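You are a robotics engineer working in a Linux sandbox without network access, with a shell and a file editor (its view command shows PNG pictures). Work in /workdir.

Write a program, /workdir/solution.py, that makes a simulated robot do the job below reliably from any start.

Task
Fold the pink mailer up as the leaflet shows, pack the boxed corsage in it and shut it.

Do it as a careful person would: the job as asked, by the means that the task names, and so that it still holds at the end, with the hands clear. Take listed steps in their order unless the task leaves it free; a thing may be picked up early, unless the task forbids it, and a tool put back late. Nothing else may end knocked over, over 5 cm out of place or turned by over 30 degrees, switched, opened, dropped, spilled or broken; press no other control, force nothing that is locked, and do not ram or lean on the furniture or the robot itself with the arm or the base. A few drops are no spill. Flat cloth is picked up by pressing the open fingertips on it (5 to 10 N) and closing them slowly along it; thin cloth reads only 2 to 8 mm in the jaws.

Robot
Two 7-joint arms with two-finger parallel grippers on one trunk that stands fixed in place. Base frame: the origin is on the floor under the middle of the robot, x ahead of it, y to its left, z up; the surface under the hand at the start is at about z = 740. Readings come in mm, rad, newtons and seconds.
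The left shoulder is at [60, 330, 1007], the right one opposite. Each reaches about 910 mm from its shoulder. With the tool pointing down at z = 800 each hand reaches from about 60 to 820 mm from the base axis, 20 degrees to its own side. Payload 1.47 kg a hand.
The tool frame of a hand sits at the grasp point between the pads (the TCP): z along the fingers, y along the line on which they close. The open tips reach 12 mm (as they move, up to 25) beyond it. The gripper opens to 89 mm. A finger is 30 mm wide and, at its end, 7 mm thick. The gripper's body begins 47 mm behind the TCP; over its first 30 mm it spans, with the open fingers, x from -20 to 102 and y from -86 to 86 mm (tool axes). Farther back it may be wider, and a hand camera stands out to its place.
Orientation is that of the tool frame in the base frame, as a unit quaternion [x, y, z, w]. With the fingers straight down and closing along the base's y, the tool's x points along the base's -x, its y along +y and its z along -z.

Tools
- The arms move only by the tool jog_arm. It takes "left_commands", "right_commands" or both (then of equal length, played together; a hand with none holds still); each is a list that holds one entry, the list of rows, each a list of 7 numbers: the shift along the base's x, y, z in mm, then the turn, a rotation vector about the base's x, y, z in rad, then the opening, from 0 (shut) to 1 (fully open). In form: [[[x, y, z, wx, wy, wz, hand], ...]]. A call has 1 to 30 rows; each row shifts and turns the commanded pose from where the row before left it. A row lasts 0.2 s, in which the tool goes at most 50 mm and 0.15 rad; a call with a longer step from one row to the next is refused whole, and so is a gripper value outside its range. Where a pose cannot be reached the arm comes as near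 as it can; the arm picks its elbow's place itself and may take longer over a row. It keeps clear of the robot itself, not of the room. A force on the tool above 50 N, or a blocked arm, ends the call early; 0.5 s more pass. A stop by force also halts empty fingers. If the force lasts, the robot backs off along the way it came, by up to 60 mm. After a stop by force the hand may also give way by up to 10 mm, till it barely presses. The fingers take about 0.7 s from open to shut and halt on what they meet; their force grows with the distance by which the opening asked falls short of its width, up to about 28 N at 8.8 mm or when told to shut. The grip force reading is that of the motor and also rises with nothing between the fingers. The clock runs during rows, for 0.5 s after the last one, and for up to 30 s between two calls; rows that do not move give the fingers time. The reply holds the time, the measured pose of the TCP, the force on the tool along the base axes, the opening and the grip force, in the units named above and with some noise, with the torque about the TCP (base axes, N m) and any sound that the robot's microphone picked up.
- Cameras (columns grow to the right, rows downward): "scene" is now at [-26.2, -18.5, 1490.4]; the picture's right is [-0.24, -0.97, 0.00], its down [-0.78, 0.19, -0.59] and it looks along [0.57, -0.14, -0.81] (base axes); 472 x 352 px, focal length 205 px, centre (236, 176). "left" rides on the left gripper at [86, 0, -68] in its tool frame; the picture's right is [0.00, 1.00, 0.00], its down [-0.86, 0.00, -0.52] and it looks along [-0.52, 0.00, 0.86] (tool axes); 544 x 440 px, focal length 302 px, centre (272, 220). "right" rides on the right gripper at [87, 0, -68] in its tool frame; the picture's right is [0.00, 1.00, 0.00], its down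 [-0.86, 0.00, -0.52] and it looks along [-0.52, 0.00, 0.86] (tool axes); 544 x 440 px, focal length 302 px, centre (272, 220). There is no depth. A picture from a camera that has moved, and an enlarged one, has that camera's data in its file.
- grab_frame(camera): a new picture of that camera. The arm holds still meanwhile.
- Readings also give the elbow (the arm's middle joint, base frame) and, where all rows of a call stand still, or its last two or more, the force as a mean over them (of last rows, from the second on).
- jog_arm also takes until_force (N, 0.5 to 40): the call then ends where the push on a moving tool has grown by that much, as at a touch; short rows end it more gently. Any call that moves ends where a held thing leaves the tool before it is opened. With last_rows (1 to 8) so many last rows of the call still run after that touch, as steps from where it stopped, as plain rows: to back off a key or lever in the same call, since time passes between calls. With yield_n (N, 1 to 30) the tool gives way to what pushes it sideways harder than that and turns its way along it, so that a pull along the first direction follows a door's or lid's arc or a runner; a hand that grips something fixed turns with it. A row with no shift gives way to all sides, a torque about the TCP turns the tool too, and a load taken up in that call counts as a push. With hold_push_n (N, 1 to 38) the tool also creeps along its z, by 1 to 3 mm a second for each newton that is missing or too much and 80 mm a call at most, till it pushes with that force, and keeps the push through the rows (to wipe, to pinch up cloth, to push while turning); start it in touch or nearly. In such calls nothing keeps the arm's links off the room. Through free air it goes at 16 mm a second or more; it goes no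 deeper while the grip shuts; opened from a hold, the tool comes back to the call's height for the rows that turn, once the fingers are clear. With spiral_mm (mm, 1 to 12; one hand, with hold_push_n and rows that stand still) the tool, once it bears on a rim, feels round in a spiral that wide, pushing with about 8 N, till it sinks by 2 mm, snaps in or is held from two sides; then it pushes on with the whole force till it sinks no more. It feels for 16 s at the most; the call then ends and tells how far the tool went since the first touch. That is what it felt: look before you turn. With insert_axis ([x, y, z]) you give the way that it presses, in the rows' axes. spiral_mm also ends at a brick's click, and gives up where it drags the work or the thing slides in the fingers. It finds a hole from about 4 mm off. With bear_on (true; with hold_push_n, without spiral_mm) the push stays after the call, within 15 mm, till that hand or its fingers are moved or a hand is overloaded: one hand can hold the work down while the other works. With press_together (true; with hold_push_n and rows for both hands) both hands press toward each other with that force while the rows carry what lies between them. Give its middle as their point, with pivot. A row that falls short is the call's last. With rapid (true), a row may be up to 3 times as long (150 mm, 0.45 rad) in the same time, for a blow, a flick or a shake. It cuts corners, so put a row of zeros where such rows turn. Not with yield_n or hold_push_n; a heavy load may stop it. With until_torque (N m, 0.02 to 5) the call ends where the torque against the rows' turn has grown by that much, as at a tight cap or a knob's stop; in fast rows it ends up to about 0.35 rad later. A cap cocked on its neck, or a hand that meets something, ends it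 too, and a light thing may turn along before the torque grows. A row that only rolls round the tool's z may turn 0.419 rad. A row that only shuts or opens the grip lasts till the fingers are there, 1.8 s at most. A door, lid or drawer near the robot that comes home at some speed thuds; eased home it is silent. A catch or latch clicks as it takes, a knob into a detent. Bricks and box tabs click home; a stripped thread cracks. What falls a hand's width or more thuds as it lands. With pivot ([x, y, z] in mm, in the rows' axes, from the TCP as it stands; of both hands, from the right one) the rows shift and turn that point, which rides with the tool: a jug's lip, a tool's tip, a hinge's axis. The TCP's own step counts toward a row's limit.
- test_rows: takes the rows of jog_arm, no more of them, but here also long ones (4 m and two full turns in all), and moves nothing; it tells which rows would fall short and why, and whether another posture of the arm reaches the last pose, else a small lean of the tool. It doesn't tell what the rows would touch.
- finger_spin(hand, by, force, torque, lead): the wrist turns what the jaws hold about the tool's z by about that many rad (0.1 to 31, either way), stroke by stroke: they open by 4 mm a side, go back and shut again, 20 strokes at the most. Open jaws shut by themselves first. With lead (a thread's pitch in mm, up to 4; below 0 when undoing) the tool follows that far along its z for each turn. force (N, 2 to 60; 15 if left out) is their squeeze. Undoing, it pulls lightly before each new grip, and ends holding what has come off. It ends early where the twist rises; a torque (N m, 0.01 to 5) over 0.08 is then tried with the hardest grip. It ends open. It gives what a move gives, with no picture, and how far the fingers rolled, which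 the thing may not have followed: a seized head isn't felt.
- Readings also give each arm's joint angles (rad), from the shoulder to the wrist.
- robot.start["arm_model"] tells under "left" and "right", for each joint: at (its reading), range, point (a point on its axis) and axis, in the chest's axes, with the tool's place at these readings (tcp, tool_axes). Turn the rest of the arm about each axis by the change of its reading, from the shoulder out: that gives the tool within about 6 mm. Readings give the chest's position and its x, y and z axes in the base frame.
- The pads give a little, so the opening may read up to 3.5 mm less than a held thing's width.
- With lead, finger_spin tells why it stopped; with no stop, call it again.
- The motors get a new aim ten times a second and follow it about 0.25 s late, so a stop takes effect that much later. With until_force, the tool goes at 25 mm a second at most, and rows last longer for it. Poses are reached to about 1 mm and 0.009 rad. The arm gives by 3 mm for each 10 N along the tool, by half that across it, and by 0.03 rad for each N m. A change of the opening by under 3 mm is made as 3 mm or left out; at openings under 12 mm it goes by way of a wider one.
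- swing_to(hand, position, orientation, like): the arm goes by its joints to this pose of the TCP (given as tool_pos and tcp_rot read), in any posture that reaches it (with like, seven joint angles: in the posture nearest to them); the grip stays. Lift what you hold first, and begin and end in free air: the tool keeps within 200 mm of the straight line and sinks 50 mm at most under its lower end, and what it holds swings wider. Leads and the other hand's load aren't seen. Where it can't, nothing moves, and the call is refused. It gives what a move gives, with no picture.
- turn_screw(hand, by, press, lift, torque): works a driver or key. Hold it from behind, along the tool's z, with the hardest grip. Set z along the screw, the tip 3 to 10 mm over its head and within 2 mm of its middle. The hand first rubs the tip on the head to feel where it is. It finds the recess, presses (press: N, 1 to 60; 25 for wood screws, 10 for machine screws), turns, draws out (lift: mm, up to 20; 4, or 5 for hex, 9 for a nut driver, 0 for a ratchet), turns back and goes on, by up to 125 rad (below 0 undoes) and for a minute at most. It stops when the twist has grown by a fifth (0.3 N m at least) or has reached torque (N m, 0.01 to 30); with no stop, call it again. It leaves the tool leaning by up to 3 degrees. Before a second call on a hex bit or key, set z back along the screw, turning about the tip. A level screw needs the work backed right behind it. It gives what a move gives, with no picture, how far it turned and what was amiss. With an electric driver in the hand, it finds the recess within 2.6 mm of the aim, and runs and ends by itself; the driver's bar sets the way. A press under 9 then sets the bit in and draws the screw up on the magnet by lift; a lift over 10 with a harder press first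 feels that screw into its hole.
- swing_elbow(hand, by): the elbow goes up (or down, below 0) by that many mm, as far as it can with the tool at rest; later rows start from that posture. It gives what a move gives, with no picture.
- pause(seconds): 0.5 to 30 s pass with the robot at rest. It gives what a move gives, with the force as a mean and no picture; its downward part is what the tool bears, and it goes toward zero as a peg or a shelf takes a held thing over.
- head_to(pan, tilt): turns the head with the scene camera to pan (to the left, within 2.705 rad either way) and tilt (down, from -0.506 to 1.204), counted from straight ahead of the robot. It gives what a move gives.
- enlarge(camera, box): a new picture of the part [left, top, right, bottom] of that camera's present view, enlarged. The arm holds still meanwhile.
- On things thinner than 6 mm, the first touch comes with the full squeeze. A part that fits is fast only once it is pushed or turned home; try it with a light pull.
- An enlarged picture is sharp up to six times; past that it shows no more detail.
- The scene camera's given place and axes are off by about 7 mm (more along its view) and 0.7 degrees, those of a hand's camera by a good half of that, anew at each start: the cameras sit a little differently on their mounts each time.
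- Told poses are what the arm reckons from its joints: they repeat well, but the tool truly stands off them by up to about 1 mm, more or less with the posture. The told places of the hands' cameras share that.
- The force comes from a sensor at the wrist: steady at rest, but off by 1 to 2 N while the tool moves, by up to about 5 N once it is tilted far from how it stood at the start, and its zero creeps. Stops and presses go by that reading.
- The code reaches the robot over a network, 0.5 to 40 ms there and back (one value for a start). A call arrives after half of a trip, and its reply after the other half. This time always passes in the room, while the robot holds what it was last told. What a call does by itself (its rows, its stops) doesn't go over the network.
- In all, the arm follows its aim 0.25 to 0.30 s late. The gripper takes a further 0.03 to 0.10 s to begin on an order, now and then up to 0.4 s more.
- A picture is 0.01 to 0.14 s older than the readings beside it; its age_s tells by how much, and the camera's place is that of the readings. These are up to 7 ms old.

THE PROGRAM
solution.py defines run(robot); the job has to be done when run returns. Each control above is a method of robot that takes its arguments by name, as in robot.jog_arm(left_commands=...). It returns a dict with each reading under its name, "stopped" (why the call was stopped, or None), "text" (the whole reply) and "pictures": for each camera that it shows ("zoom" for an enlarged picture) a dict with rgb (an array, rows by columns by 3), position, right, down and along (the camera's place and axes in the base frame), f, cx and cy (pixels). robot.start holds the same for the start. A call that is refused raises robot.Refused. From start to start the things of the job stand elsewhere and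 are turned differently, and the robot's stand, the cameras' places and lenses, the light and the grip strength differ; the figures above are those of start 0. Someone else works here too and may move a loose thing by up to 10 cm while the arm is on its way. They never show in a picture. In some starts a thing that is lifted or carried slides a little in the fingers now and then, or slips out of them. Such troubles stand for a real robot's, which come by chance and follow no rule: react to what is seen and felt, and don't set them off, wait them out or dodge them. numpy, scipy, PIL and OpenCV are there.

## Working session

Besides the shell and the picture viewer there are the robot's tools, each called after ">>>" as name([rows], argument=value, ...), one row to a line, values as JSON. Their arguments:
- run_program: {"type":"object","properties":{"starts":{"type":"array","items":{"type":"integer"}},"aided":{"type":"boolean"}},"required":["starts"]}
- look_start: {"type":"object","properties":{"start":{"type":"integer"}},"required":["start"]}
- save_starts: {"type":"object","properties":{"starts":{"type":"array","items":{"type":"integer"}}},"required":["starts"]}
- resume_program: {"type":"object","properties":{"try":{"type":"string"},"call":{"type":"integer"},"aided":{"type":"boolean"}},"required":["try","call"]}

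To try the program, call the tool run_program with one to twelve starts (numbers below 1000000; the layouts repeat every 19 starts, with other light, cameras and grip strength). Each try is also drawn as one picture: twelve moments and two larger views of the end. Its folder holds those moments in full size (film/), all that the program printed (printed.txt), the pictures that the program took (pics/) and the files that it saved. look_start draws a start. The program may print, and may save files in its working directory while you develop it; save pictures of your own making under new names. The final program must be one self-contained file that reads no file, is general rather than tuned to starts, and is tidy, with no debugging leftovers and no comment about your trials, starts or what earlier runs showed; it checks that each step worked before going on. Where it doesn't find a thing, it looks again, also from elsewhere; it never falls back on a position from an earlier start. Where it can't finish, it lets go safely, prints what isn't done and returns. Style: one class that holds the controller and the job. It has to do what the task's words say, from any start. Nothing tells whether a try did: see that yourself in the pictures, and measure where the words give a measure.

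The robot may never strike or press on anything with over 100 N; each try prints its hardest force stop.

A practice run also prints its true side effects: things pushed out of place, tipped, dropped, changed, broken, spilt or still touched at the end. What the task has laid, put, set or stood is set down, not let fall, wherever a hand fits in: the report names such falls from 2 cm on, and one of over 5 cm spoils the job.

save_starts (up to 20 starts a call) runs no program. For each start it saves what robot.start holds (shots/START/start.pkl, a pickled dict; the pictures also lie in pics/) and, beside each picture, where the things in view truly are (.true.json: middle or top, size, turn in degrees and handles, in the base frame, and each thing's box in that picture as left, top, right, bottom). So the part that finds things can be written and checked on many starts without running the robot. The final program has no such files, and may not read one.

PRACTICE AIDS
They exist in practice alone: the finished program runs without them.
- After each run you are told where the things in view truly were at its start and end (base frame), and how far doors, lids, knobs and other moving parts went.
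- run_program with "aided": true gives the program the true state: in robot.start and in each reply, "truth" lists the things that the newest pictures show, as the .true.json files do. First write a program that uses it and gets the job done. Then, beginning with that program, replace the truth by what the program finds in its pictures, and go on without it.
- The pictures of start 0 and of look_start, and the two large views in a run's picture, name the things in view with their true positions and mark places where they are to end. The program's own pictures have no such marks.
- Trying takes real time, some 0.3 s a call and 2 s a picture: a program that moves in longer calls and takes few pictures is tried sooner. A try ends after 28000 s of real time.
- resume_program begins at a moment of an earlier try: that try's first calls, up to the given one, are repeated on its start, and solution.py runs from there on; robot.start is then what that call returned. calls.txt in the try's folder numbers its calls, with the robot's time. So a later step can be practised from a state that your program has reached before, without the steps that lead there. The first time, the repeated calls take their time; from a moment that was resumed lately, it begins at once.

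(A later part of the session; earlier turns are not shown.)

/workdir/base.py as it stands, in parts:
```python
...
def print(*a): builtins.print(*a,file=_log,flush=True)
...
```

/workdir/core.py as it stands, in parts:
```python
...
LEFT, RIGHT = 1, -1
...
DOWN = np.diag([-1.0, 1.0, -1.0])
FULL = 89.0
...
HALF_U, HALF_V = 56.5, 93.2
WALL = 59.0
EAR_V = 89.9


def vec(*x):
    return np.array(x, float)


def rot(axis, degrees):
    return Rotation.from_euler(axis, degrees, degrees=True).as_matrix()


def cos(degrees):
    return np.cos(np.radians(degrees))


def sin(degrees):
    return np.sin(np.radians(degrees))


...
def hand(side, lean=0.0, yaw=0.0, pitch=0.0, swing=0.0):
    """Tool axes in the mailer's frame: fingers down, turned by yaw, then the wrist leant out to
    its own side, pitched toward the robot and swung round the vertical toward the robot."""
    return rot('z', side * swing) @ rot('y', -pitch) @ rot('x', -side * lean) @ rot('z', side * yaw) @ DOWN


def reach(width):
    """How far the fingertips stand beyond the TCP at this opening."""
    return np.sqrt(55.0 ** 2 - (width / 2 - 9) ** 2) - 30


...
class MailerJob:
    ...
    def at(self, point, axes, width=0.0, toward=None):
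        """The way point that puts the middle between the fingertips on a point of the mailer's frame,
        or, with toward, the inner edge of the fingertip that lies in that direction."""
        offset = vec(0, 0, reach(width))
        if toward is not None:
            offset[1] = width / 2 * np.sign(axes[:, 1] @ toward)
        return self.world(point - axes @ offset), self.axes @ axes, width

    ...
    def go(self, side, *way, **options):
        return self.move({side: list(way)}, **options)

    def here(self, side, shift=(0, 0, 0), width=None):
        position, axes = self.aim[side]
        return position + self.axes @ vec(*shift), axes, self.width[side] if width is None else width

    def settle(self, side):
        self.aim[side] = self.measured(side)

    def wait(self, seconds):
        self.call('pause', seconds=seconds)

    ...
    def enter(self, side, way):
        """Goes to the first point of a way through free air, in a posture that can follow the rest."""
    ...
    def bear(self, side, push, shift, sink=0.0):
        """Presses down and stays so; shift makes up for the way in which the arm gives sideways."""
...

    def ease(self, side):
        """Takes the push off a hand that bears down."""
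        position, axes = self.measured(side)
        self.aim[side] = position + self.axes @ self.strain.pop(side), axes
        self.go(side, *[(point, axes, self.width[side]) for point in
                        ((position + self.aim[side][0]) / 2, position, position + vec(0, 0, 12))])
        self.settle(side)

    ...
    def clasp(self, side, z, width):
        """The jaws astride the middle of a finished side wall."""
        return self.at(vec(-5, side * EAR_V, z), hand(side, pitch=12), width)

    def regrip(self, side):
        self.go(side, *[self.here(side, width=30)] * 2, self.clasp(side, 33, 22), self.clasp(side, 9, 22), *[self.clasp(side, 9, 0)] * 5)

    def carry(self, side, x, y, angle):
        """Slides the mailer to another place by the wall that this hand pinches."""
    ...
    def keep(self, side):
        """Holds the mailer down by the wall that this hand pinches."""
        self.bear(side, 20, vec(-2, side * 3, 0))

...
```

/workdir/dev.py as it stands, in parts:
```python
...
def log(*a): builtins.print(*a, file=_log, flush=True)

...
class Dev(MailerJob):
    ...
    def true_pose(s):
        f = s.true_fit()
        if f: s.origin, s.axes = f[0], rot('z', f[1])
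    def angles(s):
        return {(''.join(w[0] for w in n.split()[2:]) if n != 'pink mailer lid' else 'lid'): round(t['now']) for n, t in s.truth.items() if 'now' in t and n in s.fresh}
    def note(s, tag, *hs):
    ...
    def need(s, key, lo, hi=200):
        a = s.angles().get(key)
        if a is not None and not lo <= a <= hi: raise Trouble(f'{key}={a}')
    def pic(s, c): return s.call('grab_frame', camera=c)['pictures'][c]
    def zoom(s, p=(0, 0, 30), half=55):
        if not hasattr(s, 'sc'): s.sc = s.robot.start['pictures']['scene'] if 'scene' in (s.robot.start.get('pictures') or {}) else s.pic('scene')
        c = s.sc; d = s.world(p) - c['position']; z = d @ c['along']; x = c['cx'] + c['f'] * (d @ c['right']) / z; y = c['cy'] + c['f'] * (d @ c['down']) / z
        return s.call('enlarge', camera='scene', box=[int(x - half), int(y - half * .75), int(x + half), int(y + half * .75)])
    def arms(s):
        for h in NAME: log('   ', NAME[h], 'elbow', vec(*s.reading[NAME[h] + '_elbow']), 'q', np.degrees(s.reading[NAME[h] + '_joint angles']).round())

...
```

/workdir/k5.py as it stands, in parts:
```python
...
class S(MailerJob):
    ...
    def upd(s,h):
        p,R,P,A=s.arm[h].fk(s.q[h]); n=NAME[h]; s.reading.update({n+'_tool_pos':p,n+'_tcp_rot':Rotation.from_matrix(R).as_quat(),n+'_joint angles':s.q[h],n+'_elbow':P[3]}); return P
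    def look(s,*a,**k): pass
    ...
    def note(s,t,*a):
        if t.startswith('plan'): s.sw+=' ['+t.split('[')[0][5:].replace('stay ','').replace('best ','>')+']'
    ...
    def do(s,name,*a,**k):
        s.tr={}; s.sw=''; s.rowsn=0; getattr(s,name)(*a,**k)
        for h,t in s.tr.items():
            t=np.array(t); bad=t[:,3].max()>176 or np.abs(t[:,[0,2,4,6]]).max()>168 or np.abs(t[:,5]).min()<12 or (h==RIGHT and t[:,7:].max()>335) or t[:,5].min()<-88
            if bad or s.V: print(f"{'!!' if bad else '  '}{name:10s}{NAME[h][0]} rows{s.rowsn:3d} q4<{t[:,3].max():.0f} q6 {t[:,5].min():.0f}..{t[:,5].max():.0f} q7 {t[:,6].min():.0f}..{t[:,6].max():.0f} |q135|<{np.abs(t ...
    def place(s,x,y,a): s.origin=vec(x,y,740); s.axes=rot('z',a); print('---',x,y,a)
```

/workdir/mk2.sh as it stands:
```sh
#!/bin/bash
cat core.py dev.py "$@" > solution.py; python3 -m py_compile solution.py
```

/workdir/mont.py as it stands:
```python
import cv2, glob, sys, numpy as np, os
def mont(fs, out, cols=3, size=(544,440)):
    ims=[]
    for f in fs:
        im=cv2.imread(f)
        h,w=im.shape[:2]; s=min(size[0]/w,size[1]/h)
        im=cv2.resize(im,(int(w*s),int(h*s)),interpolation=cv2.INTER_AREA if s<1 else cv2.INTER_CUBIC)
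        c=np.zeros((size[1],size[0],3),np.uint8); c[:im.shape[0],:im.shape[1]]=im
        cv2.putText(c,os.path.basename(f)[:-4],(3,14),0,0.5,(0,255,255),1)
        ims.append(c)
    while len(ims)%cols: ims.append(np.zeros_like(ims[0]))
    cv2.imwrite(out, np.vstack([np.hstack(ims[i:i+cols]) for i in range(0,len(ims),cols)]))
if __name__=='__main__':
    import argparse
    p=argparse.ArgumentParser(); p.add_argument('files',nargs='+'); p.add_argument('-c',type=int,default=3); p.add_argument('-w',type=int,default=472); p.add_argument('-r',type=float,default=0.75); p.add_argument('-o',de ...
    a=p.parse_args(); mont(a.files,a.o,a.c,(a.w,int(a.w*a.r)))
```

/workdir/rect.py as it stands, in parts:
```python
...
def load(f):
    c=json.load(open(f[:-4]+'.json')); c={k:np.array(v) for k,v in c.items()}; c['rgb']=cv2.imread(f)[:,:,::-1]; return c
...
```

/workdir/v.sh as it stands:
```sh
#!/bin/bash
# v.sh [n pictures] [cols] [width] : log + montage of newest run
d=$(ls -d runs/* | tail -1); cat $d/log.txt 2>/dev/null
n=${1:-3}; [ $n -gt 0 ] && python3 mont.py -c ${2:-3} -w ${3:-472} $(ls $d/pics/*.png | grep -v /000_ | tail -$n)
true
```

```bash
cd /workdir
python3 - <<'E'
s=open('core.py').read()
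s=s.replace("EAR_V = 89.9\n","EAR_V = 89.9\nLID, TUCK, WING_V = 109.5, 53.0, 82.0\n")
s=s.replace('''def reach(width):''','''def on_lid(angle, along, v=0.0, inward=0.0):
    """A point in the frame of the lid, which stands this many degrees forward of upright."""
    return vec(HALF_U + 0.5, v, WALL + 1.5) + rot('y', -angle) @ vec(-inward, 0, along)


def on_tuck(angle, fold, along, v=0.0, inward=0.0):
    return on_lid(angle, LID, v) + rot('y', -angle - fold) @ vec(-inward, 0, along)


def reach(width):''')
s=s.replace("self.at(vec(-5, side * EAR_V, z), hand(side, pitch=12), width)","self.at(vec(-12, side * EAR_V, z), hand(side, pitch=18), width)")
s=s.replace("self.clasp(side, 9, 22), *[self.clasp(side, 9, 0)] * 5)","self.clasp(side, 10, 22), *[self.clasp(side, 10, 0)] * 5)")
s+='''
    def take_wall(self, side):
        self.enter(side, [self.clasp(side, 110, 40), self.clasp(side, 10, 26)])
        self.look(side)
        self.go(side, self.clasp(side, 70, 40), self.clasp(side, 40, 26), self.clasp(side, 10, 26), *[self.clasp(side, 10, 0)] * 5)
        self.keep(side)

    def leave_wall(self, side):
        self.ease(side)
        self.go(side, *[self.here(side, width=30)] * 2, self.clasp(side, 85, 30), self.here(side, (-30, side * 90, 110), 30))

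    def tuck(self, side):
        """Pinches the tuck and creases it by tilting the hand one way while it takes the lid the other way."""
        def pose(angle, fold, width, along=14.0, v=35.0):
            return self.at(on_tuck(angle, fold, along, side * v), hand(side, 12, 90, angle + fold), width)

        def bend(start):
            return [pose(start + (-58 - start) * part, 112 * part, 0) for part in np.linspace(0, 1, 9)]

        self.enter(side, [pose(-15, 0, 60, 20, 150), *bend(-15)])
        self.look(side)
        self.go(side, pose(self.lid, 0, 50, 20, 110), pose(self.lid, 0, 50), *[pose(self.lid, 0, 0)] * 5)
        self.note('tuck held', side, -side)
        self.go(side, *bend(self.lid))
        self.note('tuck bent', side, -side)
        self.go(side, pose(-45, 85, 0), pose(-32, 60, 0), *[pose(-32, 60, 40)] * 3, pose(-32, 60, 40, 30, 160))
        self.note('tuck done', side)

    def wing(self, side, goal=152):
        """Sweeps a wing round with the shut fingers; the lid gives way meanwhile, first forward and then back."""
        def tip(angle, radius=37.0, gap=0.0, load=1.0):
            v = WING_V + radius * cos(angle) + (1.5 + gap) * sin(angle) + 3
            inward = radius * sin(angle) - (1.5 + gap) * cos(angle) - 7 * np.clip(3 * cos(angle), -1, 1)
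            point = on_lid(self.lid + 13 * load * cos(angle), 54, side * v, inward)
            return self.at(point, hand(side, 78, 90, self.lid))

        def fold():
            return [tip(0, 85, 18, 0), tip(0, 37, 14, 0)] + [tip(angle) for angle in (*range(0, goal - 5, 15), goal, goal)]

        self.enter(side, [tip(20, 110, 10, 0), *fold()])
        self.look(side)
        self.go(side, *fold())
        self.note('wing over', side, -side)
        self.wait(7)
        self.go(side, tip(130), tip(105), tip(80, load=0), tip(50, 50, 10, 0), tip(20, 110, 0, 0))
        self.look(side)
        self.note('wing done')

    def steady(self, side):
        """Holds the mailer down by the top of a side wall, from outside, clear of the lid."""
        axes = hand(side, lean=55)

        def over(height, out=0.0):
            return self.at(vec(-5, side * (88 + out), WALL + 3.5 + 7 * sin(55) + height), axes)

        self.enter(side, [over(50, 80), over(1)])
        self.look(side)
        self.go(side, over(15, 5), over(6), over(1))
        self.bear(side, 15, vec(-1.5, side * 1.0, 0))

    def shut(self, side):
        """Draws the lid down with the far finger and steers the tuck in behind the front wall with the near one."""
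        def hook(angle, along, pitch, width=FULL, gap=0.0):
            return self.at(on_lid(angle, along, 0, -1.5 - gap), hand(side, 0, 90, pitch), width, vec(1, 0, 0))

        def die(angle, fold, along, down):
            far, near = on_lid(angle, along, 0, -1.5), on_tuck(angle, fold, down, 0, -1.5)
            chord = far - near
            return hook(angle, along, np.degrees(np.arctan2(chord[2], chord[0])), np.linalg.norm(chord))

        draw = [hook(angle, np.interp(angle, (10, 50), (97, 84)), np.interp(angle, (20, 50), (-8, -26))) for angle in range(-20, 51, 10)]
        steer = [die(50, 35, 76, 44), die(50, 50, 70, 42), die(51, 70, 70, 42), die(52, 85, 70, 42), die(53, 100, 70, 42),
                 die(54, 114, 70, 42), die(58, 114, 70, 41), die(62, 112, 70, 38), die(67, 108, 70, 32)]
        close = [die(70, 95, 70, 24), hook(73, 70, 0, 52), hook(76, 72, -14, 40), hook(82, 76, -14, 30), hook(88, 80, -12, 24)]
        self.enter(side, [hook(-25, 170, -5, gap=-10), *draw, *steer, *close])
        self.look(side)
        self.go(side, hook(self.lid, 140, -8, gap=8), hook(self.lid, 97, -8, gap=8), *draw)
        self.note('drawn', side, -side)
        for point in steer + close:
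            self.go(side, point)
            self.note('  steer', side)
'''
open('core.py','w').write(s)
d=open('dev.py').read()
d=d.replace("        if f: s.origin, s.axes = f[0], rot('z', f[1])\n","        if f: s.origin, s.axes = f[0], rot('z', f[1])\n        if 'pink mailer lid' in s.fresh: s.lid = s.truth['pink mailer lid']['now'] + s.truth.get('pink mailer back wall', {'now': 89.5})['now'] - 90\n")
open('dev.py','w').write(d)
E
cat > k6.py <<'E'
from k5 import *
S.V=True
for x,y,a in [(410,110,0),(410,70,0),(440,130,0)]:
    j=S(); j.place(451,201,0); j.lid=-15
    j.q[LEFT]=np.radians([28,5,-21,157,2,5,-174]); j.upd(LEFT); j.settle(LEFT); j.go(LEFT,j.clasp(LEFT,10,0))
    j.q[RIGHT]=np.radians([41,32,13,111,-73,35,-68]); j.upd(RIGHT); j.settle(RIGHT)
    j.go(RIGHT,j.at(vec(-20,-200,160),hand(RIGHT,10),30)); print(x,y,a); j.do('carry',LEFT,x,y,a); j.keep(LEFT); j.do('tuck',RIGHT); j.lid=-27; j.do('wing',RIGHT); j.do('take_wall',RIGHT); j.do('leave_wall',LEFT); j.do('wing',LEFT); j.do('steady',LEFT); j.do('leave_wall',RIGHT); j.do('shut',RIGHT)
E
python3 k6.py
```

```text
--- 451 201 0
410 110 0
!!carry     l rows  7 q4<163 q6 -3..2 q7 -154..-111 |q135|<99 elbow 301..313 wrist<315 
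  tuck      r rows 47 q4<139 q6 14..73 q7 -138..50 |q135|<110 elbow 220..311 wrist<155 
!!wing      r rows 33 q4<140 q6 15..90 q7 -126..-69 |q135|<97 elbow 257..312 wrist<338  [right 1.59 >1.52 ]
  take_wall r rows 17 q4<137 q6 16..31 q7 -139..-132 |q135|<131 elbow 157..222 wrist<36  [right 1.39 >0.34 ] swing(dq117 e323)
!!leave_walll rows 10 q4<165 q6 9..61 q7 -128..-99 |q135|<102 elbow 342..559 wrist<350 
  wing      l rows 23 q4<129 q6 64..81 q7 -113..-108 |q135|<136 elbow 505..538 wrist<562  [left 2.77 >1.07 ] swing(dq95 e575)
  steady    l rows 13 q4<148 q6 49..69 q7 128..128 |q135|<110 elbow 389..433 wrist<466  [left 5.34 >0.00 ] swing(dq239 e533)
  leave_wallr rows 10 q4<150 q6 17..34 q7 -140..-128 |q135|<130 elbow 161..290 wrist<118 
  shut      r rows 43 q4<144 q6 38..85 q7 -131..13 |q135|<76 elbow 234..318 wrist<99 
--- 451 201 0
410 70 0
!!carry     l rows  7 q4<163 q6 -3..3 q7 -153..-116 |q135|<96 elbow 276..311 wrist<313 
!!tuck      r rows 47 q4<143 q6 12..72 q7 -138..54 |q135|<118 elbow 245..321 wrist<183 
!!wing      r rows 33 q4<143 q6 16..96 q7 -128..-78 |q135|<95 elbow 256..326 wrist<378  [right 3.18 >3.10 ]
!!take_wall r rows 17 q4<144 q6 10..30 q7 -128..-116 |q135|<132 elbow 193..274 wrist<92  [right 2.97 >0.39 ] swing(dq100 e319)
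!!leave_walll rows 10 q4<164 q6 4..61 q7 -119..-99 |q135|<104 elbow 286..561 wrist<316 
  wing      l rows 23 q4<131 q6 57..75 q7 -112..-107 |q135|<132 elbow 509..537 wrist<522  [left 2.90 >0.08 ] swing(dq96 e567)
  steady    l rows 13 q4<151 q6 35..54 q7 137..141 |q135|<101 elbow 462..481 wrist<432  [left 4.58 >0.00 ] swing(dq251 e534)
!!leave_wallr rows 10 q4<151 q6 11..53 q7 -128..-97 |q135|<130 elbow 197..476 wrist<189 
  shut      r rows 32 q4<129 q6 32..77 q7 -49..4 |q135|<55 elbow 214..244 wrist<6  [right 7.02 >0.06 ] swing(dq121 e476)
--- 451 201 0
440 130 0
!!carry     l rows  7 q4<163 q6 -3..-1 q7 -157..-136 |q135|<75 elbow 289..313 wrist<314 
!!tuck      r rows 47 q4<131 q6 11..79 q7 -137..48 |q135|<105 elbow 184..297 wrist<135 
  wing      r rows 23 q4<122 q6 86..98 q7 -124..-118 |q135|<154 elbow 205..249 wrist<319  [right 1.30 >0.75 ] swing(dq177 e306)
  take_wall r rows 33 q4<130 q6 17..95 q7 -142..-124 |q135|<146 elbow 159..244 wrist<300 
!!leave_walll rows 10 q4<161 q6 0..55 q7 -133..-113 |q135|<89 elbow 296..540 wrist<365 
  wing      l rows 23 q4<121 q6 69..85 q7 -112..-106 |q135|<140 elbow 502..535 wrist<582  [left 2.34 >1.89 ] swing(dq94 e568)
  steady    l rows 13 q4<140 q6 59..73 q7 124..127 |q135|<152 elbow 383..390 wrist<485  [left 5.38 >0.21 ] swing(dq236 e533)
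!!leave_wallr rows 10 q4<141 q6 18..43 q7 -129..-105 |q135|<143 elbow 162..377 wrist<124 
  shut      r rows 32 q4<115 q6 35..88 q7 -46..-2 |q135|<63 elbow 164..199 wrist<-54  [right 3.07 >0.40 ] swing(dq117 e383)
```

```bash
cd /workdir && cat > t3.py <<'E'
START=133
def main(j):
    j.strain[LEFT]=vec(-2,1,-7.6); j.width[LEFT]=0
    j.pic('right'); j.true_pose(); j.wait(0.5); j.note('start',LEFT,RIGHT)
    j.ease(LEFT); j.go(LEFT,j.here(LEFT,(0,0,-11))); j.note('eased',LEFT)
    j.carry(LEFT,410,125,0); j.note('carried',LEFT); j.keep(LEFT)
    j.tuck(RIGHT); j.zoom((30,0,100),70); j.arms(); j.need('ltf',35)
    j.wing(RIGHT); j.zoom((30,0,100),70); j.arms()
E
python3 - <<'E'
import json,glob
for f in glob.glob('/workdir/shots/3/pics/*.true.json'):
    d=json.load(open(f)); d=d if isinstance(d,list) else d.get('things',d)
    print([t['name'] for t in d])
E
python3 - <<'E'
s=open('/workdir/core.py').read()
s=s.replace('''    def ease(self, side):
        """Takes the push off a hand that bears down."""''','''    def ease(self, side, rise=12.0):
        """Takes the push off a hand that bears down."""''').replace("position, position + vec(0, 0, 12))])","position, position + vec(0, 0, rise))])")
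s=s.replace('''    def leave_wall(self, side):
        self.ease(side)''','''    def leave_wall(self, side):
        self.ease(side, 0.5)''')
open('/workdir/core.py','w').write(s)
E
sed -i 's/j.ease(LEFT); j.go(LEFT,j.here(LEFT,(0,0,-11)))/j.ease(LEFT,0.5)/' t3.py; ./mk2.sh t3.py
```

```text
['pink mailer', 'boxed corsage', 'pink mailer inside', 'pink mailer right back ear', 'pink mailer right lid wing', 'pink mailer right inner wall', 'pink mailer right wall top', 'pink mailer right outer wall', 'pink mailer left inner wall', 'pink mailer left wall top', 'pink mailer left outer wall', 'pink mailer left back ear', 'pink mailer left front ear', 'pink mailer lid', 'pink mailer back wall', 'pink mailer left lid wing']
['pink mailer', 'boxed corsage', 'pink mailer inside', 'pink mailer right back ear', 'pink mailer right lid wing', 'pink mailer right inner wall', 'pink mailer right wall top', 'pink mailer right outer wall', 'pink mailer left inner wall', 'pink mailer left wall top', 'pink mailer left outer wall', 'pink mailer left back ear', 'pink mailer left front ear', 'pink mailer lid', 'pink mailer back wall', 'pink mailer left lid wing']
['pink mailer', 'boxed corsage', 'pink mailer inside', 'pink mailer right back ear', 'pink mailer right lid wing', 'pink mailer right inner wall', 'pink mailer right wall top', 'pink mailer right outer wall', 'pink mailer left inner wall', 'pink mailer left wall top', 'pink mailer left outer wall', 'pink mailer left back ear', 'pink mailer left front ear', 'pink mailer lid', 'pink mailer back wall', 'pink mailer left lid wing']
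```

>>> resume_program(try="runs/071_start3", call=133, aided=true)

```text
start 3: the program ran to its end; ended at 313 s after 19 calls; force stops 0; side effects: mailer is still touched; mailer left side is still touched; mailer left inner is still touched; picture: runs/072_start3/film.png
truly, at the start (base frame, mm): pink mailer middle [344.0, 89.0, 741.0], turned -97.0 degrees; boxed corsage middle [502.0, -124.0, 757.0], turned 157.0 degrees; pink mailer inside top [348.0, 88.0, 743.0], turned -97.0 degrees; pink mailer right back ear middle [413.0, -36.0, 741.0], turned to 0.0 degrees (shut 90.0, open 0.0); pink mailer right lid wing middle [501.0, -35.0, 741.0], turned to 0.0 degrees (shut 90.0, open 0.0); pink mailer right inner wall middle [320.0, -98.0, 741.0], turned to 0.0 degrees (shut 90.0, open 0.0); pink mailer right wall top middle [324.0, -66.0, 741.0], turned to 0.0 degrees (shut 90.0, open 0.0); pink mailer right outer wall middle [328.0, -33.0, 741.0], turned to -0.0 degrees (shut 90.0, open 0.0); pink mailer left inner wall middle [367.0, 275.0, 741.0], turned to 0.0 degrees (shut 90.0, open 0.0); pink mailer left wall top middle [363.0, 243.0, 741.0], turned to 0.0 degrees (shut 90.0, open 0.0); pink mailer left outer wall middle [359.0, 211.0, 741.0], turned to -0.0 degrees (shut 90.0, open 0.0); pink mailer left back ear middle [442.0, 192.0, 741.0], turned to 0.0 degrees (shut 90.0, open 0.0); pink mailer left front ear middle [274.0, 213.0, 741.0], turned to -0.0 degrees (shut 90.0, open 0.0); pink mailer lid middle [513.0, 67.0, 741.0], turned to -0.0 degrees (shut 90.0, open 0.0); pink mailer back wall middle [429.0, 78.0, 741.0], turned to -0.0 degrees (shut 90.0, open 0.0); pink mailer left lid wing middle [527.0, 170.0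, 741.0], turned to 0.0 degrees (shut 90.0, open 0.0)
truly, at the end (base frame, mm): pink mailer middle [409.0, 125.0, 742.0], turned -90.0 degrees; boxed corsage middle [502.0, -124.0, 757.0], turned 157.0 degrees; pink mailer inside top [413.0, 125.0, 744.0], turned -90.0 degrees; pink mailer left outer wall middle [409.0, 219.0, 771.0], turned to 90.0 degrees (shut 90.0, open 0.0); pink mailer left inner wall middle [409.0, 212.0, 772.0], turned to 91.5 degrees (shut 90.0, open 0.0); pink mailer left front ear middle [378.0, 215.0, 769.0], turned to 89.6 degrees (shut 90.0, open 0.0); pink mailer left wall top middle [409.0, 215.0, 801.0], turned to 89.0 degrees (shut 90.0, open 0.0); pink mailer front wall middle [353.0, 125.0, 772.0], turned to 90.6 degrees (shut 90.0, open 0.0); pink mailer back wall middle [466.0, 126.0, 772.0], turned to 89.3 degrees (shut 90.0, open 0.0); pink mailer left lid wing middle [490.0, 230.0, 851.0], turned to -1.3 degrees (shut 90.0, open 0.0); pink mailer right lid wing middle [471.0, 43.0, 862.0], turned to 86.6 degrees (shut 90.0, open 0.0); pink mailer right wall top middle [410.0, 35.0, 802.0], turned to 87.8 degrees (shut 90.0, open 0.0); pink mailer lid middle [490.0, 126.0, 851.0], turned to -24.2 degrees (shut 90.0, open 0.0); pink mailer right outer wall middle [410.0, 32.0, 773.0], turned to 89.5 degrees (shut 90.0, open 0.0); pink mailer tuck flap middle [500.0, 127.0, 924.0], turned to 53.5 degrees (shut 90.0, open 0.0); mailer leaflet middle [836.0, 57.0, 873.0], turned -80.0 degrees
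truly, parts that move: pink mailer right back ear turns from 90 (shut) to 0 (open) degrees: 0 at the start, 0 to 90.4 on the way, 89.5 at the end; pink mailer right lid wing turns from 90 (shut) to 0 (open) degrees: 0 at the start, 0 to 149.4 on the way, 86.6 at the end; pink mailer right inner wall turns from 90 (shut) to 0 (open) degrees: 0 at the start, 0 to 132.6 on the way, 91.3 at the end; pink mailer right wall top turns from 90 (shut) to 0 (open) degrees: 0 at the start, 0 to 92.2 on the way, 87.8 at the end; pink mailer right outer wall turns from 90 (shut) to 0 (open) degrees: -0 at the start, -0.6 to 90.5 on the way, 89.5 at the end; pink mailer left inner wall turns from 90 (shut) to 0 (open) degrees: 0 at the start, 0 to 126.1 on the way, 91.5 at the end; pink mailer left wall top turns from 90 (shut) to 0 (open) degrees: 0 at the start, 0 to 94.8 on the way, 89 at the end; pink mailer left outer wall turns from 90 (shut) to 0 (open) degrees: -0 at the start, -0 to 90.6 on the way, 90 at the end
```

```bash
cd /workdir && ./v.sh 6 | sed 's/ l[bf]e=[0-9]*//g; s/ r[bf]e=[0-9]*//g; s/ [lr]\(iw\|ow\|wt\)=[89][0-9]//g'
```

```text
[135 280s] start l[-2.1 89.2  7.3] F[ 1.8 -0.2 17.6] w9 r[ -21.4 -197.9  160.4] F[0.2 0.1 0. ] w30 bw=89 fw=91 lid=-15 | d[-0.  -0.2] -0.1 
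[136 281s] eased l[-4.  88.7  7.9] F[2.3 0.1 4.9] w9 bw=89 fw=91 lid=-15 | d[-2.  -0.6] -0.1 
[137 283s] carried l[-4.5 88.2  7.9] F[0.5 0.4 4.4] w9 bw=89 fw=91 lid=-15 | d[-2.2 -1. ] -0.0 
[138 285s] pressed l[-3.5 88.   7.4] F[ 0.4 -2.5 20.3] w9 bw=89 fw=91 lid=-15 | d[-1.6 -1.6] -0.4 TILT1 
[141 290s] tuck held r[ 89.4 -34.7 177.9] F[-0.9  1.5  0.2] w3 l[-2.5 89.6  7.4] F[ 0.4 -1.9 20.1] w9 bw=89 fw=91 lid=-15 | d[0. 0.] 0.0 TILT1 
[142 294s] tuck bent r[140.4 -36.5 130.2] F[ 1.6 -2.6  5. ] w3 l[-2.2 90.   7.3] F[ 0.4  0.2 19.4] w9 bw=87 fw=91 lid=-52 tf=109 | d[-0.2  0.6] -0.2 
[143 298s] tuck done r[ 100.7 -160.3  179.1] F[0.3 0.  0.5] w40 bw=90 fw=91 lid=-24 tf=54 | d[-0.6  0.8] -0.2 
    left elbow [ 113.9  313.  1299.1] q [  38.    1.  -23.  161.  -25.    6. -140.]
    right elbow [  92.1 -309.1 1302.1] q [ 33.  -3.   1. 137. -16.  16. -45.]
[145 298s] plan right stay 0.98 best 0.89 [-134.  -33.  132.  131.   95.  101. -138.] bw=90 fw=91 lid=-24 tf=54 | d[-0.6  0.8] -0.2 
[148 304s] wing over r[ 67.6 -54.2 118.8] F[-0.7 -2.   0.7] w0 l[-2.4 89.9  7.1] F[-0.3  0.3 20.4] w9 bw=90 fw=91 lid=-34 rlw=149 tf=54 | d[1.  0.6] 0.6 TILT1 
[151 313s] wing done bw=89 fw=91 lid=-24 rlw=87 tf=54 | d[0. 0.] 0.0 
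    left elbow [ 114.9  312.8 1299.1] q [  38.    1.  -23.  161.  -25.    6. -139.]
    right elbow [ 225.  -286.9 1251.1] q [  21.   25.  -21.  130.   87.   89. -130.]
```

View /workdir/pics/z.png

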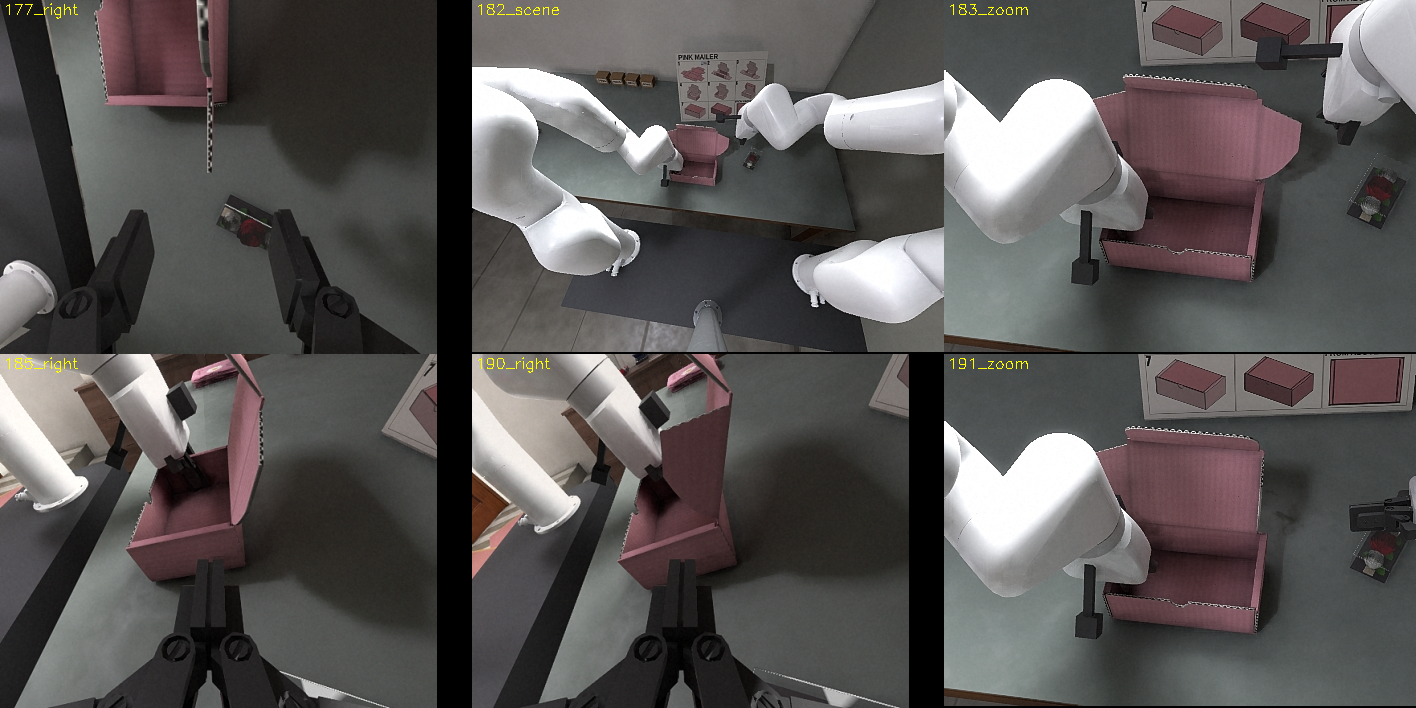

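```bash
cd /workdir
python3 - <<'E'
s=open('core.py').read()
a=s.index("    def steady(self, side):")
s=s[:a]+'''    def pack(self, side, place, angle):
        """Takes the corsage by its long sides and sets it down in the mailer."""
        axes = rot('z', angle) @ DOWN

        def over(height, width):
            return vec(*place, self.origin[2] + height + reach(min(width, 54))), axes, width

        def inside(v, height, width=0.0):
            position, tool, _ = self.at(vec(-7, v, height), hand(side, yaw=90), 54)
            return position, tool, width

        self.enter(side, [over(130, 80), over(19, 80), over(100, 0), inside(side * 100, 100), inside(0, 100), inside(0, 25)])
        self.go(side, over(60, 80), over(19, 80), *[over(19, 0)] * 5)
        self.note('corsage held', side)
        self.go(side, over(100, 0), inside(side * 100, 100), inside(0, 100), inside(0, 28))
        self.go(side, inside(0, 16), step=2, until_force=3)
        self.note('corsage down', side)
        self.go(side, *[self.here(side, width=61)] * 3, inside(0, 110, 61))
        self.note('corsage in', side)

'''+s[a:]
open('core.py','w').write(s)
E
cat > t3.py <<'E'
START=151
def main(j):
    j.strain[LEFT]=vec(-2,1,-7.6); j.width[LEFT]=0; j.width[RIGHT]=0
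    j.pic('right'); j.true_pose(); j.wait(0.5); j.note('start',LEFT,RIGHT)
    j.take_wall(RIGHT); j.note('taken',RIGHT); j.leave_wall(LEFT); j.arms()
    j.wing(LEFT); j.zoom((30,0,100),70)
    j.ease(RIGHT,0.5); j.go(RIGHT,*[j.here(RIGHT,width=30)]*2,j.clasp(RIGHT,100,30)); j.arms()
    j.pic('scene'); c=j.truth['boxed corsage']; log(c)
    a=(c['yaw']+180)%180-180
    j.pack(RIGHT,c['centre'][:2],a); j.pic('right'); log(j.truth['boxed corsage']); j.arms()
    j.steady(LEFT); j.zoom((30,0,100),70); j.arms()
E
./mk2.sh t3.py; python3 - <<'E'
import json
d=json.load(open('/workdir/shots/3/pics/000_scene.true.json')); d=d if isinstance(d,list) else d.get('things',d)
print([t for t in d if 'cors' in t['name']])
E
```

```text
[{'name': 'boxed corsage', 'centre': [502.0, -124.0, 757.0], 'size': [94.0, 54.0, 34.0], 'yaw': 157.0, 'tilt': 0, 'foot_top_z': [740.0, 774.0], 'box': [271, 148, 290, 170]}]
```

>>> resume_program(try="runs/072_start3", call=151, aided=true)

```text
start 3: the program ran to its end; ended at 359 s after 24 calls; force stops 1, the hardest at 50 N; side effects: corsage is still touched; mailer right dust is still touched; picture: runs/073_start3/film.png
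truly, at the start (base frame, mm): pink mailer middle [344.0, 89.0, 741.0], turned -97.0 degrees; boxed corsage middle [502.0, -124.0, 757.0], turned 157.0 degrees; pink mailer inside top [348.0, 88.0, 743.0], turned -97.0 degrees; pink mailer right back ear middle [413.0, -36.0, 741.0], turned to 0.0 degrees (shut 90.0, open 0.0); pink mailer right lid wing middle [501.0, -35.0, 741.0], turned to 0.0 degrees (shut 90.0, open 0.0); pink mailer right inner wall middle [320.0, -98.0, 741.0], turned to 0.0 degrees (shut 90.0, open 0.0); pink mailer right wall top middle [324.0, -66.0, 741.0], turned to 0.0 degrees (shut 90.0, open 0.0); pink mailer right outer wall middle [328.0, -33.0, 741.0], turned to -0.0 degrees (shut 90.0, open 0.0); pink mailer left inner wall middle [367.0, 275.0, 741.0], turned to 0.0 degrees (shut 90.0, open 0.0); pink mailer left wall top middle [363.0, 243.0, 741.0], turned to 0.0 degrees (shut 90.0, open 0.0); pink mailer left outer wall middle [359.0, 211.0, 741.0], turned to -0.0 degrees (shut 90.0, open 0.0); pink mailer left back ear middle [442.0, 192.0, 741.0], turned to 0.0 degrees (shut 90.0, open 0.0); pink mailer left front ear middle [274.0, 213.0, 741.0], turned to -0.0 degrees (shut 90.0, open 0.0); pink mailer lid middle [513.0, 67.0, 741.0], turned to -0.0 degrees (shut 90.0, open 0.0); pink mailer back wall middle [429.0, 78.0, 741.0], turned to -0.0 degrees (shut 90.0, open 0.0); pink mailer left lid wing middle [527.0, 170.0, 741.0], turned to 0.0 degrees (shut 90.0, open 0.0)
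truly, at the end (base frame, mm): pink mailer middle [399.0, 180.0, 742.0], turned -62.0 degrees; boxed corsage middle [407.0, 135.0, 798.0], turned 89.0 degrees; pink mailer inside top [403.0, 182.0, 743.0], turned -62.0 degrees; pink mailer right wall top middle [442.0, 100.0, 800.0], turned to 94.9 degrees (shut 90.0, open 0.0); pink mailer right inner wall middle [440.0, 103.0, 771.0], turned to 85.4 degrees (shut 90.0, open 0.0); pink mailer right outer wall middle [443.0, 97.0, 771.0], turned to 89.6 degrees (shut 90.0, open 0.0); pink mailer left lid wing middle [416.0, 283.0, 860.0], turned to 86.4 degrees (shut 90.0, open 0.0); pink mailer front wall middle [349.0, 153.0, 771.0], turned to 90.0 degrees (shut 90.0, open 0.0); pink mailer right back ear middle [470.0, 115.0, 770.0], turned to 89.5 degrees (shut 90.0, open 0.0); pink mailer back wall middle [450.0, 207.0, 771.0], turned to 88.8 degrees (shut 90.0, open 0.0); pink mailer right lid wing middle [491.0, 145.0, 859.0], turned to 112.2 degrees (shut 90.0, open 0.0); pink mailer lid middle [472.0, 219.0, 850.0], turned to -25.3 degrees (shut 90.0, open 0.0); pink mailer tuck flap middle [483.0, 225.0, 922.0], turned to 53.0 degrees (shut 90.0, open 0.0); pink mailer left wall top middle [357.0, 259.0, 801.0], turned to 87.3 degrees (shut 90.0, open 0.0); pink mailer left inner wall middle [358.0, 256.0, 772.0], turned to 92.0 degrees (shut 90.0, open 0.0); pink mailer left outer wall middle [355.0, 262.0, 771.0], turned to 89.5 degrees (shut 90.0, open 0.0)
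truly, parts that move: pink mailer right back ear turns from 90 (shut) to 0 (open) degrees: 0 at the start, 0 to 89.5 on the way, 89.5 at the end; pink mailer right lid wing turns from 90 (shut) to 0 (open) degrees: 0 at the start, 0 to 149.4 on the way, 112.2 at the end; pink mailer right inner wall turns from 90 (shut) to 0 (open) degrees: 0 at the start, 0 to 93.1 on the way, 85.4 at the end; pink mailer right wall top turns from 90 (shut) to 0 (open) degrees: 0 at the start, 0 to 94.9 on the way, 94.9 at the end; pink mailer right outer wall turns from 90 (shut) to 0 (open) degrees: -0 at the start, -0 to 90 on the way, 89.6 at the end; pink mailer left inner wall turns from 90 (shut) to 0 (open) degrees: 0 at the start, 0 to 92.1 on the way, 92 at the end; pink mailer left wall top turns from 90 (shut) to 0 (open) degrees: 0 at the start, 0 to 89 on the way, 87.3 at the end; pink mailer left outer wall turns from 90 (shut) to 0 (open) degrees: -0 at the start, -0 to 90.3 on the way, 89.5 at the end
```

```bash
cd /workdir && cat > w.sh <<'E'
#!/bin/bash
./v.sh "$@" | sed 's/ [lr][bf]e=\(89\|9[01]\)//g; s/ [lr]\(iw\|ow\|wt\)=\(8[5-9]\|9[0-5]\)//g; s/ [bf]w=\(89\|9[01]\)//g'; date
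E
chmod +x w.sh; ./w.sh 6
```

```text
[153 314s] start l[-2.2 89.4  6.9] F[ 0.6 -1.  17.7] w9 r[  48.6 -190.9  121.3] F[ 0.1  0.4 -0.4] w0 lid=-24 rlw=87 tf=54 | d[-0.2  0. ] -0.2 TILT1 
[157 324s] pressed r[-11.1 -89.9   8.2] F[-2.9 -3.  19. ] w9 lid=-24 rlw=87 | d[-0.2 -0. ] -0.2 
[158 325s] taken r[-11.1 -90.    8. ] F[ 0.  -1.  18.9] w9 lid=-24 rlw=87 | d[-0.2 -0. ] -0.2 
    left elbow [ -47.9  426.9 1267.1] q [  31.  -38.  -30.  165.  -30.   40. -154.]
    right elbow [ 131.  -201.  1265.8] q [  67.   20.  -18.  133.  -28.   17. -102.]
[160 330s] plan left stay 1.74 best 1.46 [ -10.   38.  -25.  110.   62.  110. -133.] lid=-24 rlw=86 | d[-0.2  0.2] -0.2 
[164 338s] wing over l[ 67.4  53.4 119.2] F[-1.   3.   0.4] w0 r[-10.4 -90.6   7.8] F[-0.3 -1.8 19.2] w9 lid=-34 llw=149 rlw=86 tf=53 | d[ 1.2 -0.6] -0.4 TILT1 
[167 347s] wing done lid=-24 llw=87 rlw=86 tf=53 | d[0. 0.] 0.0 
    left elbow [ 264.9  390.  1214.2] q [ -11.   36.  -23.  112.   60.  109. -134.]
    right elbow [ 108.  -256.1 1291.3] q [  64.    7.  -13.  131.  -23.   33. -110.]
{'name': 'boxed corsage', 'centre': [502.0, -124.0, 757.0], 'size': [94.0, 54.0, 34.0], 'yaw': 157.0, 'tilt': 0, 'foot_top_z': [740.0, 774.0]}
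[174 355s] corsage held r[  94.1 -248.3   17.6] F[-0.6  0.2  2.3] w54 lid=-24 llw=87 rlw=86 tf=53 | d[-0.   2.8] 0.1 
STOP 175 stopped in row 16 (right hand): the force on the tool passed its limit at 50 N (the readings are from after the stop); t
    left elbow [ 265.2  391.1 1213.9] q [ -11.   36.  -23.  112.   60.  109. -134.]
    right elbow [ 146.1 -154.9 1231.9] q [ 69.  31. -17. 103.  12.  46. -45.]
TROUBLE stop
[175 359s] end l[ 50.  190.1 121. ] F[ 0.1  0.5 -0.7] w0 r[-2.6  9.6 53.9] F[ 0.9 -0.4  0.3] w54 lid=-25 llw=86 rlw=112 tf=53 | d[-11.7  54.7] 28.8 
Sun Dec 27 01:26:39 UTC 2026
```

View /workdir/pics/z.png

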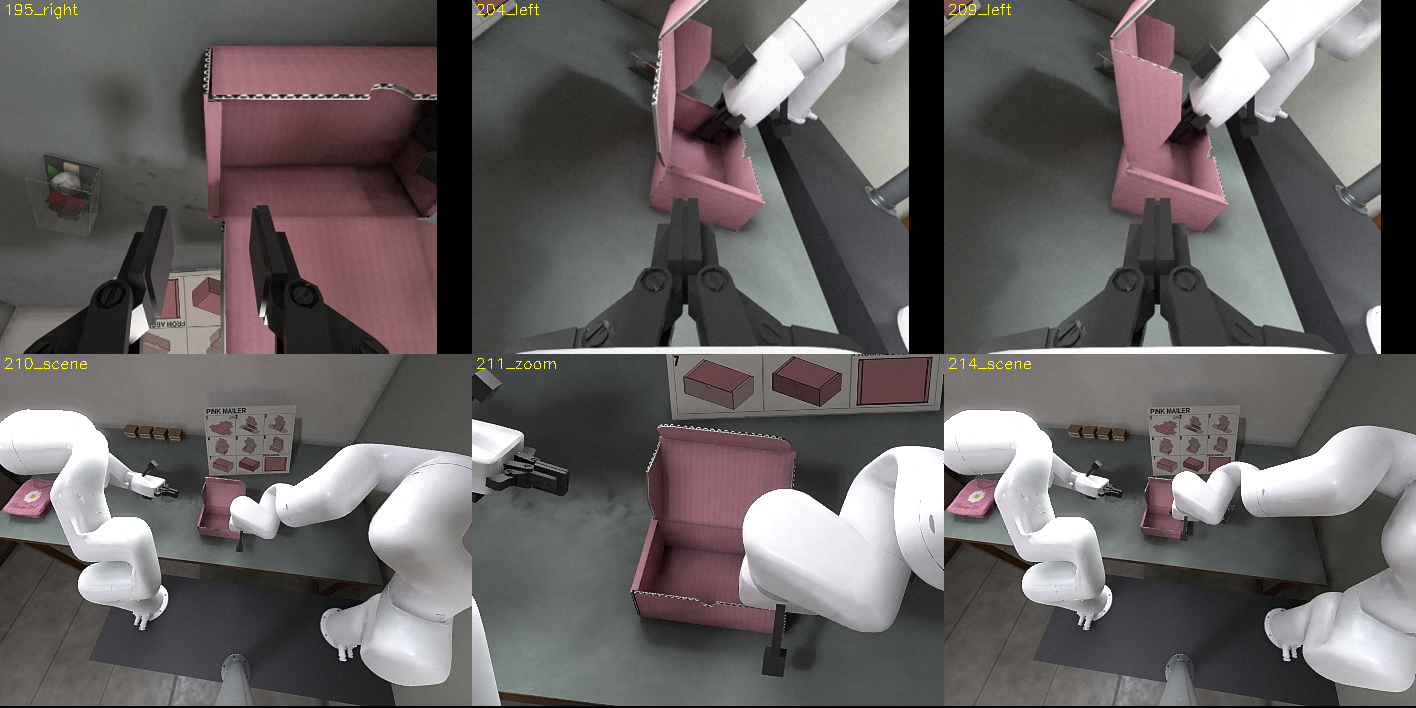

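```bash
cd /workdir && python3 - <<'E'
s=open('core.py').read()
a=s.index("        def inside(v, height"); b=s.index("        self.go(side, inside(0, 16), step=2")
s=s[:a]+'''        def inside(height, u=-7.0, v=0.0, width=0.0):
            position, tool, _ = self.at(vec(u, side * v, height), hand(side, yaw=90), 54)
            return position, tool, width

        bring = [over(35, 0), inside(40, -20, 200), inside(92, -52, 165), inside(92, -52), inside(92), inside(28)]
        self.enter(side, [over(130, 80), over(19, 80), *bring])
        self.go(side, over(60, 80), over(19, 80), *[over(19, 0)] * 5)
        self.note('corsage held', side)
        self.go(side, *bring)
'''+s[b:]
s=s.replace("self.go(side, inside(0, 16), step=2","self.go(side, inside(16), step=2").replace("inside(0, 110, 61))","inside(85, width=61), inside(110, -45, width=61))")
open('core.py','w').write(s)
E
cat >> t3.py <<'E'
    j.shut(RIGHT); j.zoom((0,0,60),60)
E
./mk2.sh t3.py
```

```text
(no output)
```

>>> resume_program(try="runs/072_start3", call=151, aided=true)

```text
start 3: the program ran to its end; ended at 391 s after 51 calls; force stops 0; side effects: mailer lid is still touched; mailer left side is still touched; mailer left roll is still touched; picture: runs/074_start3/film.png
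truly, at the start (base frame, mm): pink mailer middle [344.0, 89.0, 741.0], turned -97.0 degrees; boxed corsage middle [502.0, -124.0, 757.0], turned 157.0 degrees; pink mailer inside top [348.0, 88.0, 743.0], turned -97.0 degrees; pink mailer right back ear middle [413.0, -36.0, 741.0], turned to 0.0 degrees (shut 90.0, open 0.0); pink mailer right lid wing middle [501.0, -35.0, 741.0], turned to 0.0 degrees (shut 90.0, open 0.0); pink mailer right inner wall middle [320.0, -98.0, 741.0], turned to 0.0 degrees (shut 90.0, open 0.0); pink mailer right wall top middle [324.0, -66.0, 741.0], turned to 0.0 degrees (shut 90.0, open 0.0); pink mailer right outer wall middle [328.0, -33.0, 741.0], turned to -0.0 degrees (shut 90.0, open 0.0); pink mailer left inner wall middle [367.0, 275.0, 741.0], turned to 0.0 degrees (shut 90.0, open 0.0); pink mailer left wall top middle [363.0, 243.0, 741.0], turned to 0.0 degrees (shut 90.0, open 0.0); pink mailer left outer wall middle [359.0, 211.0, 741.0], turned to -0.0 degrees (shut 90.0, open 0.0); pink mailer left back ear middle [442.0, 192.0, 741.0], turned to 0.0 degrees (shut 90.0, open 0.0); pink mailer left front ear middle [274.0, 213.0, 741.0], turned to -0.0 degrees (shut 90.0, open 0.0); pink mailer lid middle [513.0, 67.0, 741.0], turned to -0.0 degrees (shut 90.0, open 0.0); pink mailer back wall middle [429.0, 78.0, 741.0], turned to -0.0 degrees (shut 90.0, open 0.0); pink mailer left lid wing middle [527.0, 170.0, 741.0], turned to 0.0 degrees (shut 90.0, open 0.0)
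truly, at the end (base frame, mm): pink mailer middle [410.0, 128.0, 741.0], turned -91.0 degrees; boxed corsage middle [401.0, 124.0, 760.0], turned 89.0 degrees; pink mailer inside top [414.0, 128.0, 743.0], turned -91.0 degrees; pink mailer left wall top middle [411.0, 219.0, 801.0], turned to 87.6 degrees (shut 90.0, open 0.0); pink mailer lid middle [410.0, 128.0, 802.0], turned to 87.3 degrees (shut 90.0, open 0.0); pink mailer left lid wing middle [410.0, 211.0, 780.0], turned to 88.9 degrees (shut 90.0, open 0.0); pink mailer left outer wall middle [411.0, 222.0, 771.0], turned to 89.5 degrees (shut 90.0, open 0.0); pink mailer left inner wall middle [411.0, 215.0, 772.0], turned to 91.7 degrees (shut 90.0, open 0.0); pink mailer left front ear middle [379.0, 219.0, 770.0], turned to 89.5 degrees (shut 90.0, open 0.0); pink mailer tuck flap middle [356.0, 129.0, 777.0], turned to 92.3 degrees (shut 90.0, open 0.0); pink mailer front wall middle [353.0, 129.0, 771.0], turned to 89.2 degrees (shut 90.0, open 0.0); pink mailer right wall top middle [408.0, 38.0, 801.0], turned to 86.0 degrees (shut 90.0, open 0.0); pink mailer right lid wing middle [407.0, 46.0, 780.0], turned to 88.9 degrees (shut 90.0, open 0.0); pink mailer back wall middle [465.0, 128.0, 771.0], turned to 91.3 degrees (shut 90.0, open 0.0); pink mailer right inner wall middle [408.0, 42.0, 772.0], turned to 93.3 degrees (shut 90.0, open 0.0); pink mailer right front ear middle [376.0, 39.0, 770.0], turned to 89.5 degrees (shut 90.0, open 0.0)
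truly, parts that move: pink mailer right back ear turns from 90 (shut) to 0 (open) degrees: 0 at the start, 0 to 0 on the way, 0 at the end; pink mailer right lid wing turns from 90 (shut) to 0 (open) degrees: 0 at the start, 0 to 88.9 on the way, 88.9 at the end; pink mailer right inner wall turns from 90 (shut) to 0 (open) degrees: 0 at the start, 0 to 93.3 on the way, 93.3 at the end; pink mailer right wall top turns from 90 (shut) to 0 (open) degrees: 0 at the start, 0 to 87.8 on the way, 86 at the end; pink mailer right outer wall turns from 90 (shut) to 0 (open) degrees: -0 at the start, -0 to 90 on the way, 89.5 at the end; pink mailer left inner wall turns from 90 (shut) to 0 (open) degrees: 0 at the start, 0 to 91.7 on the way, 91.7 at the end; pink mailer left wall top turns from 90 (shut) to 0 (open) degrees: 0 at the start, 0 to 89 on the way, 87.6 at the end; pink mailer left outer wall turns from 90 (shut) to 0 (open) degrees: -0 at the start, -0 to 90 on the way, 89.5 at the end
```

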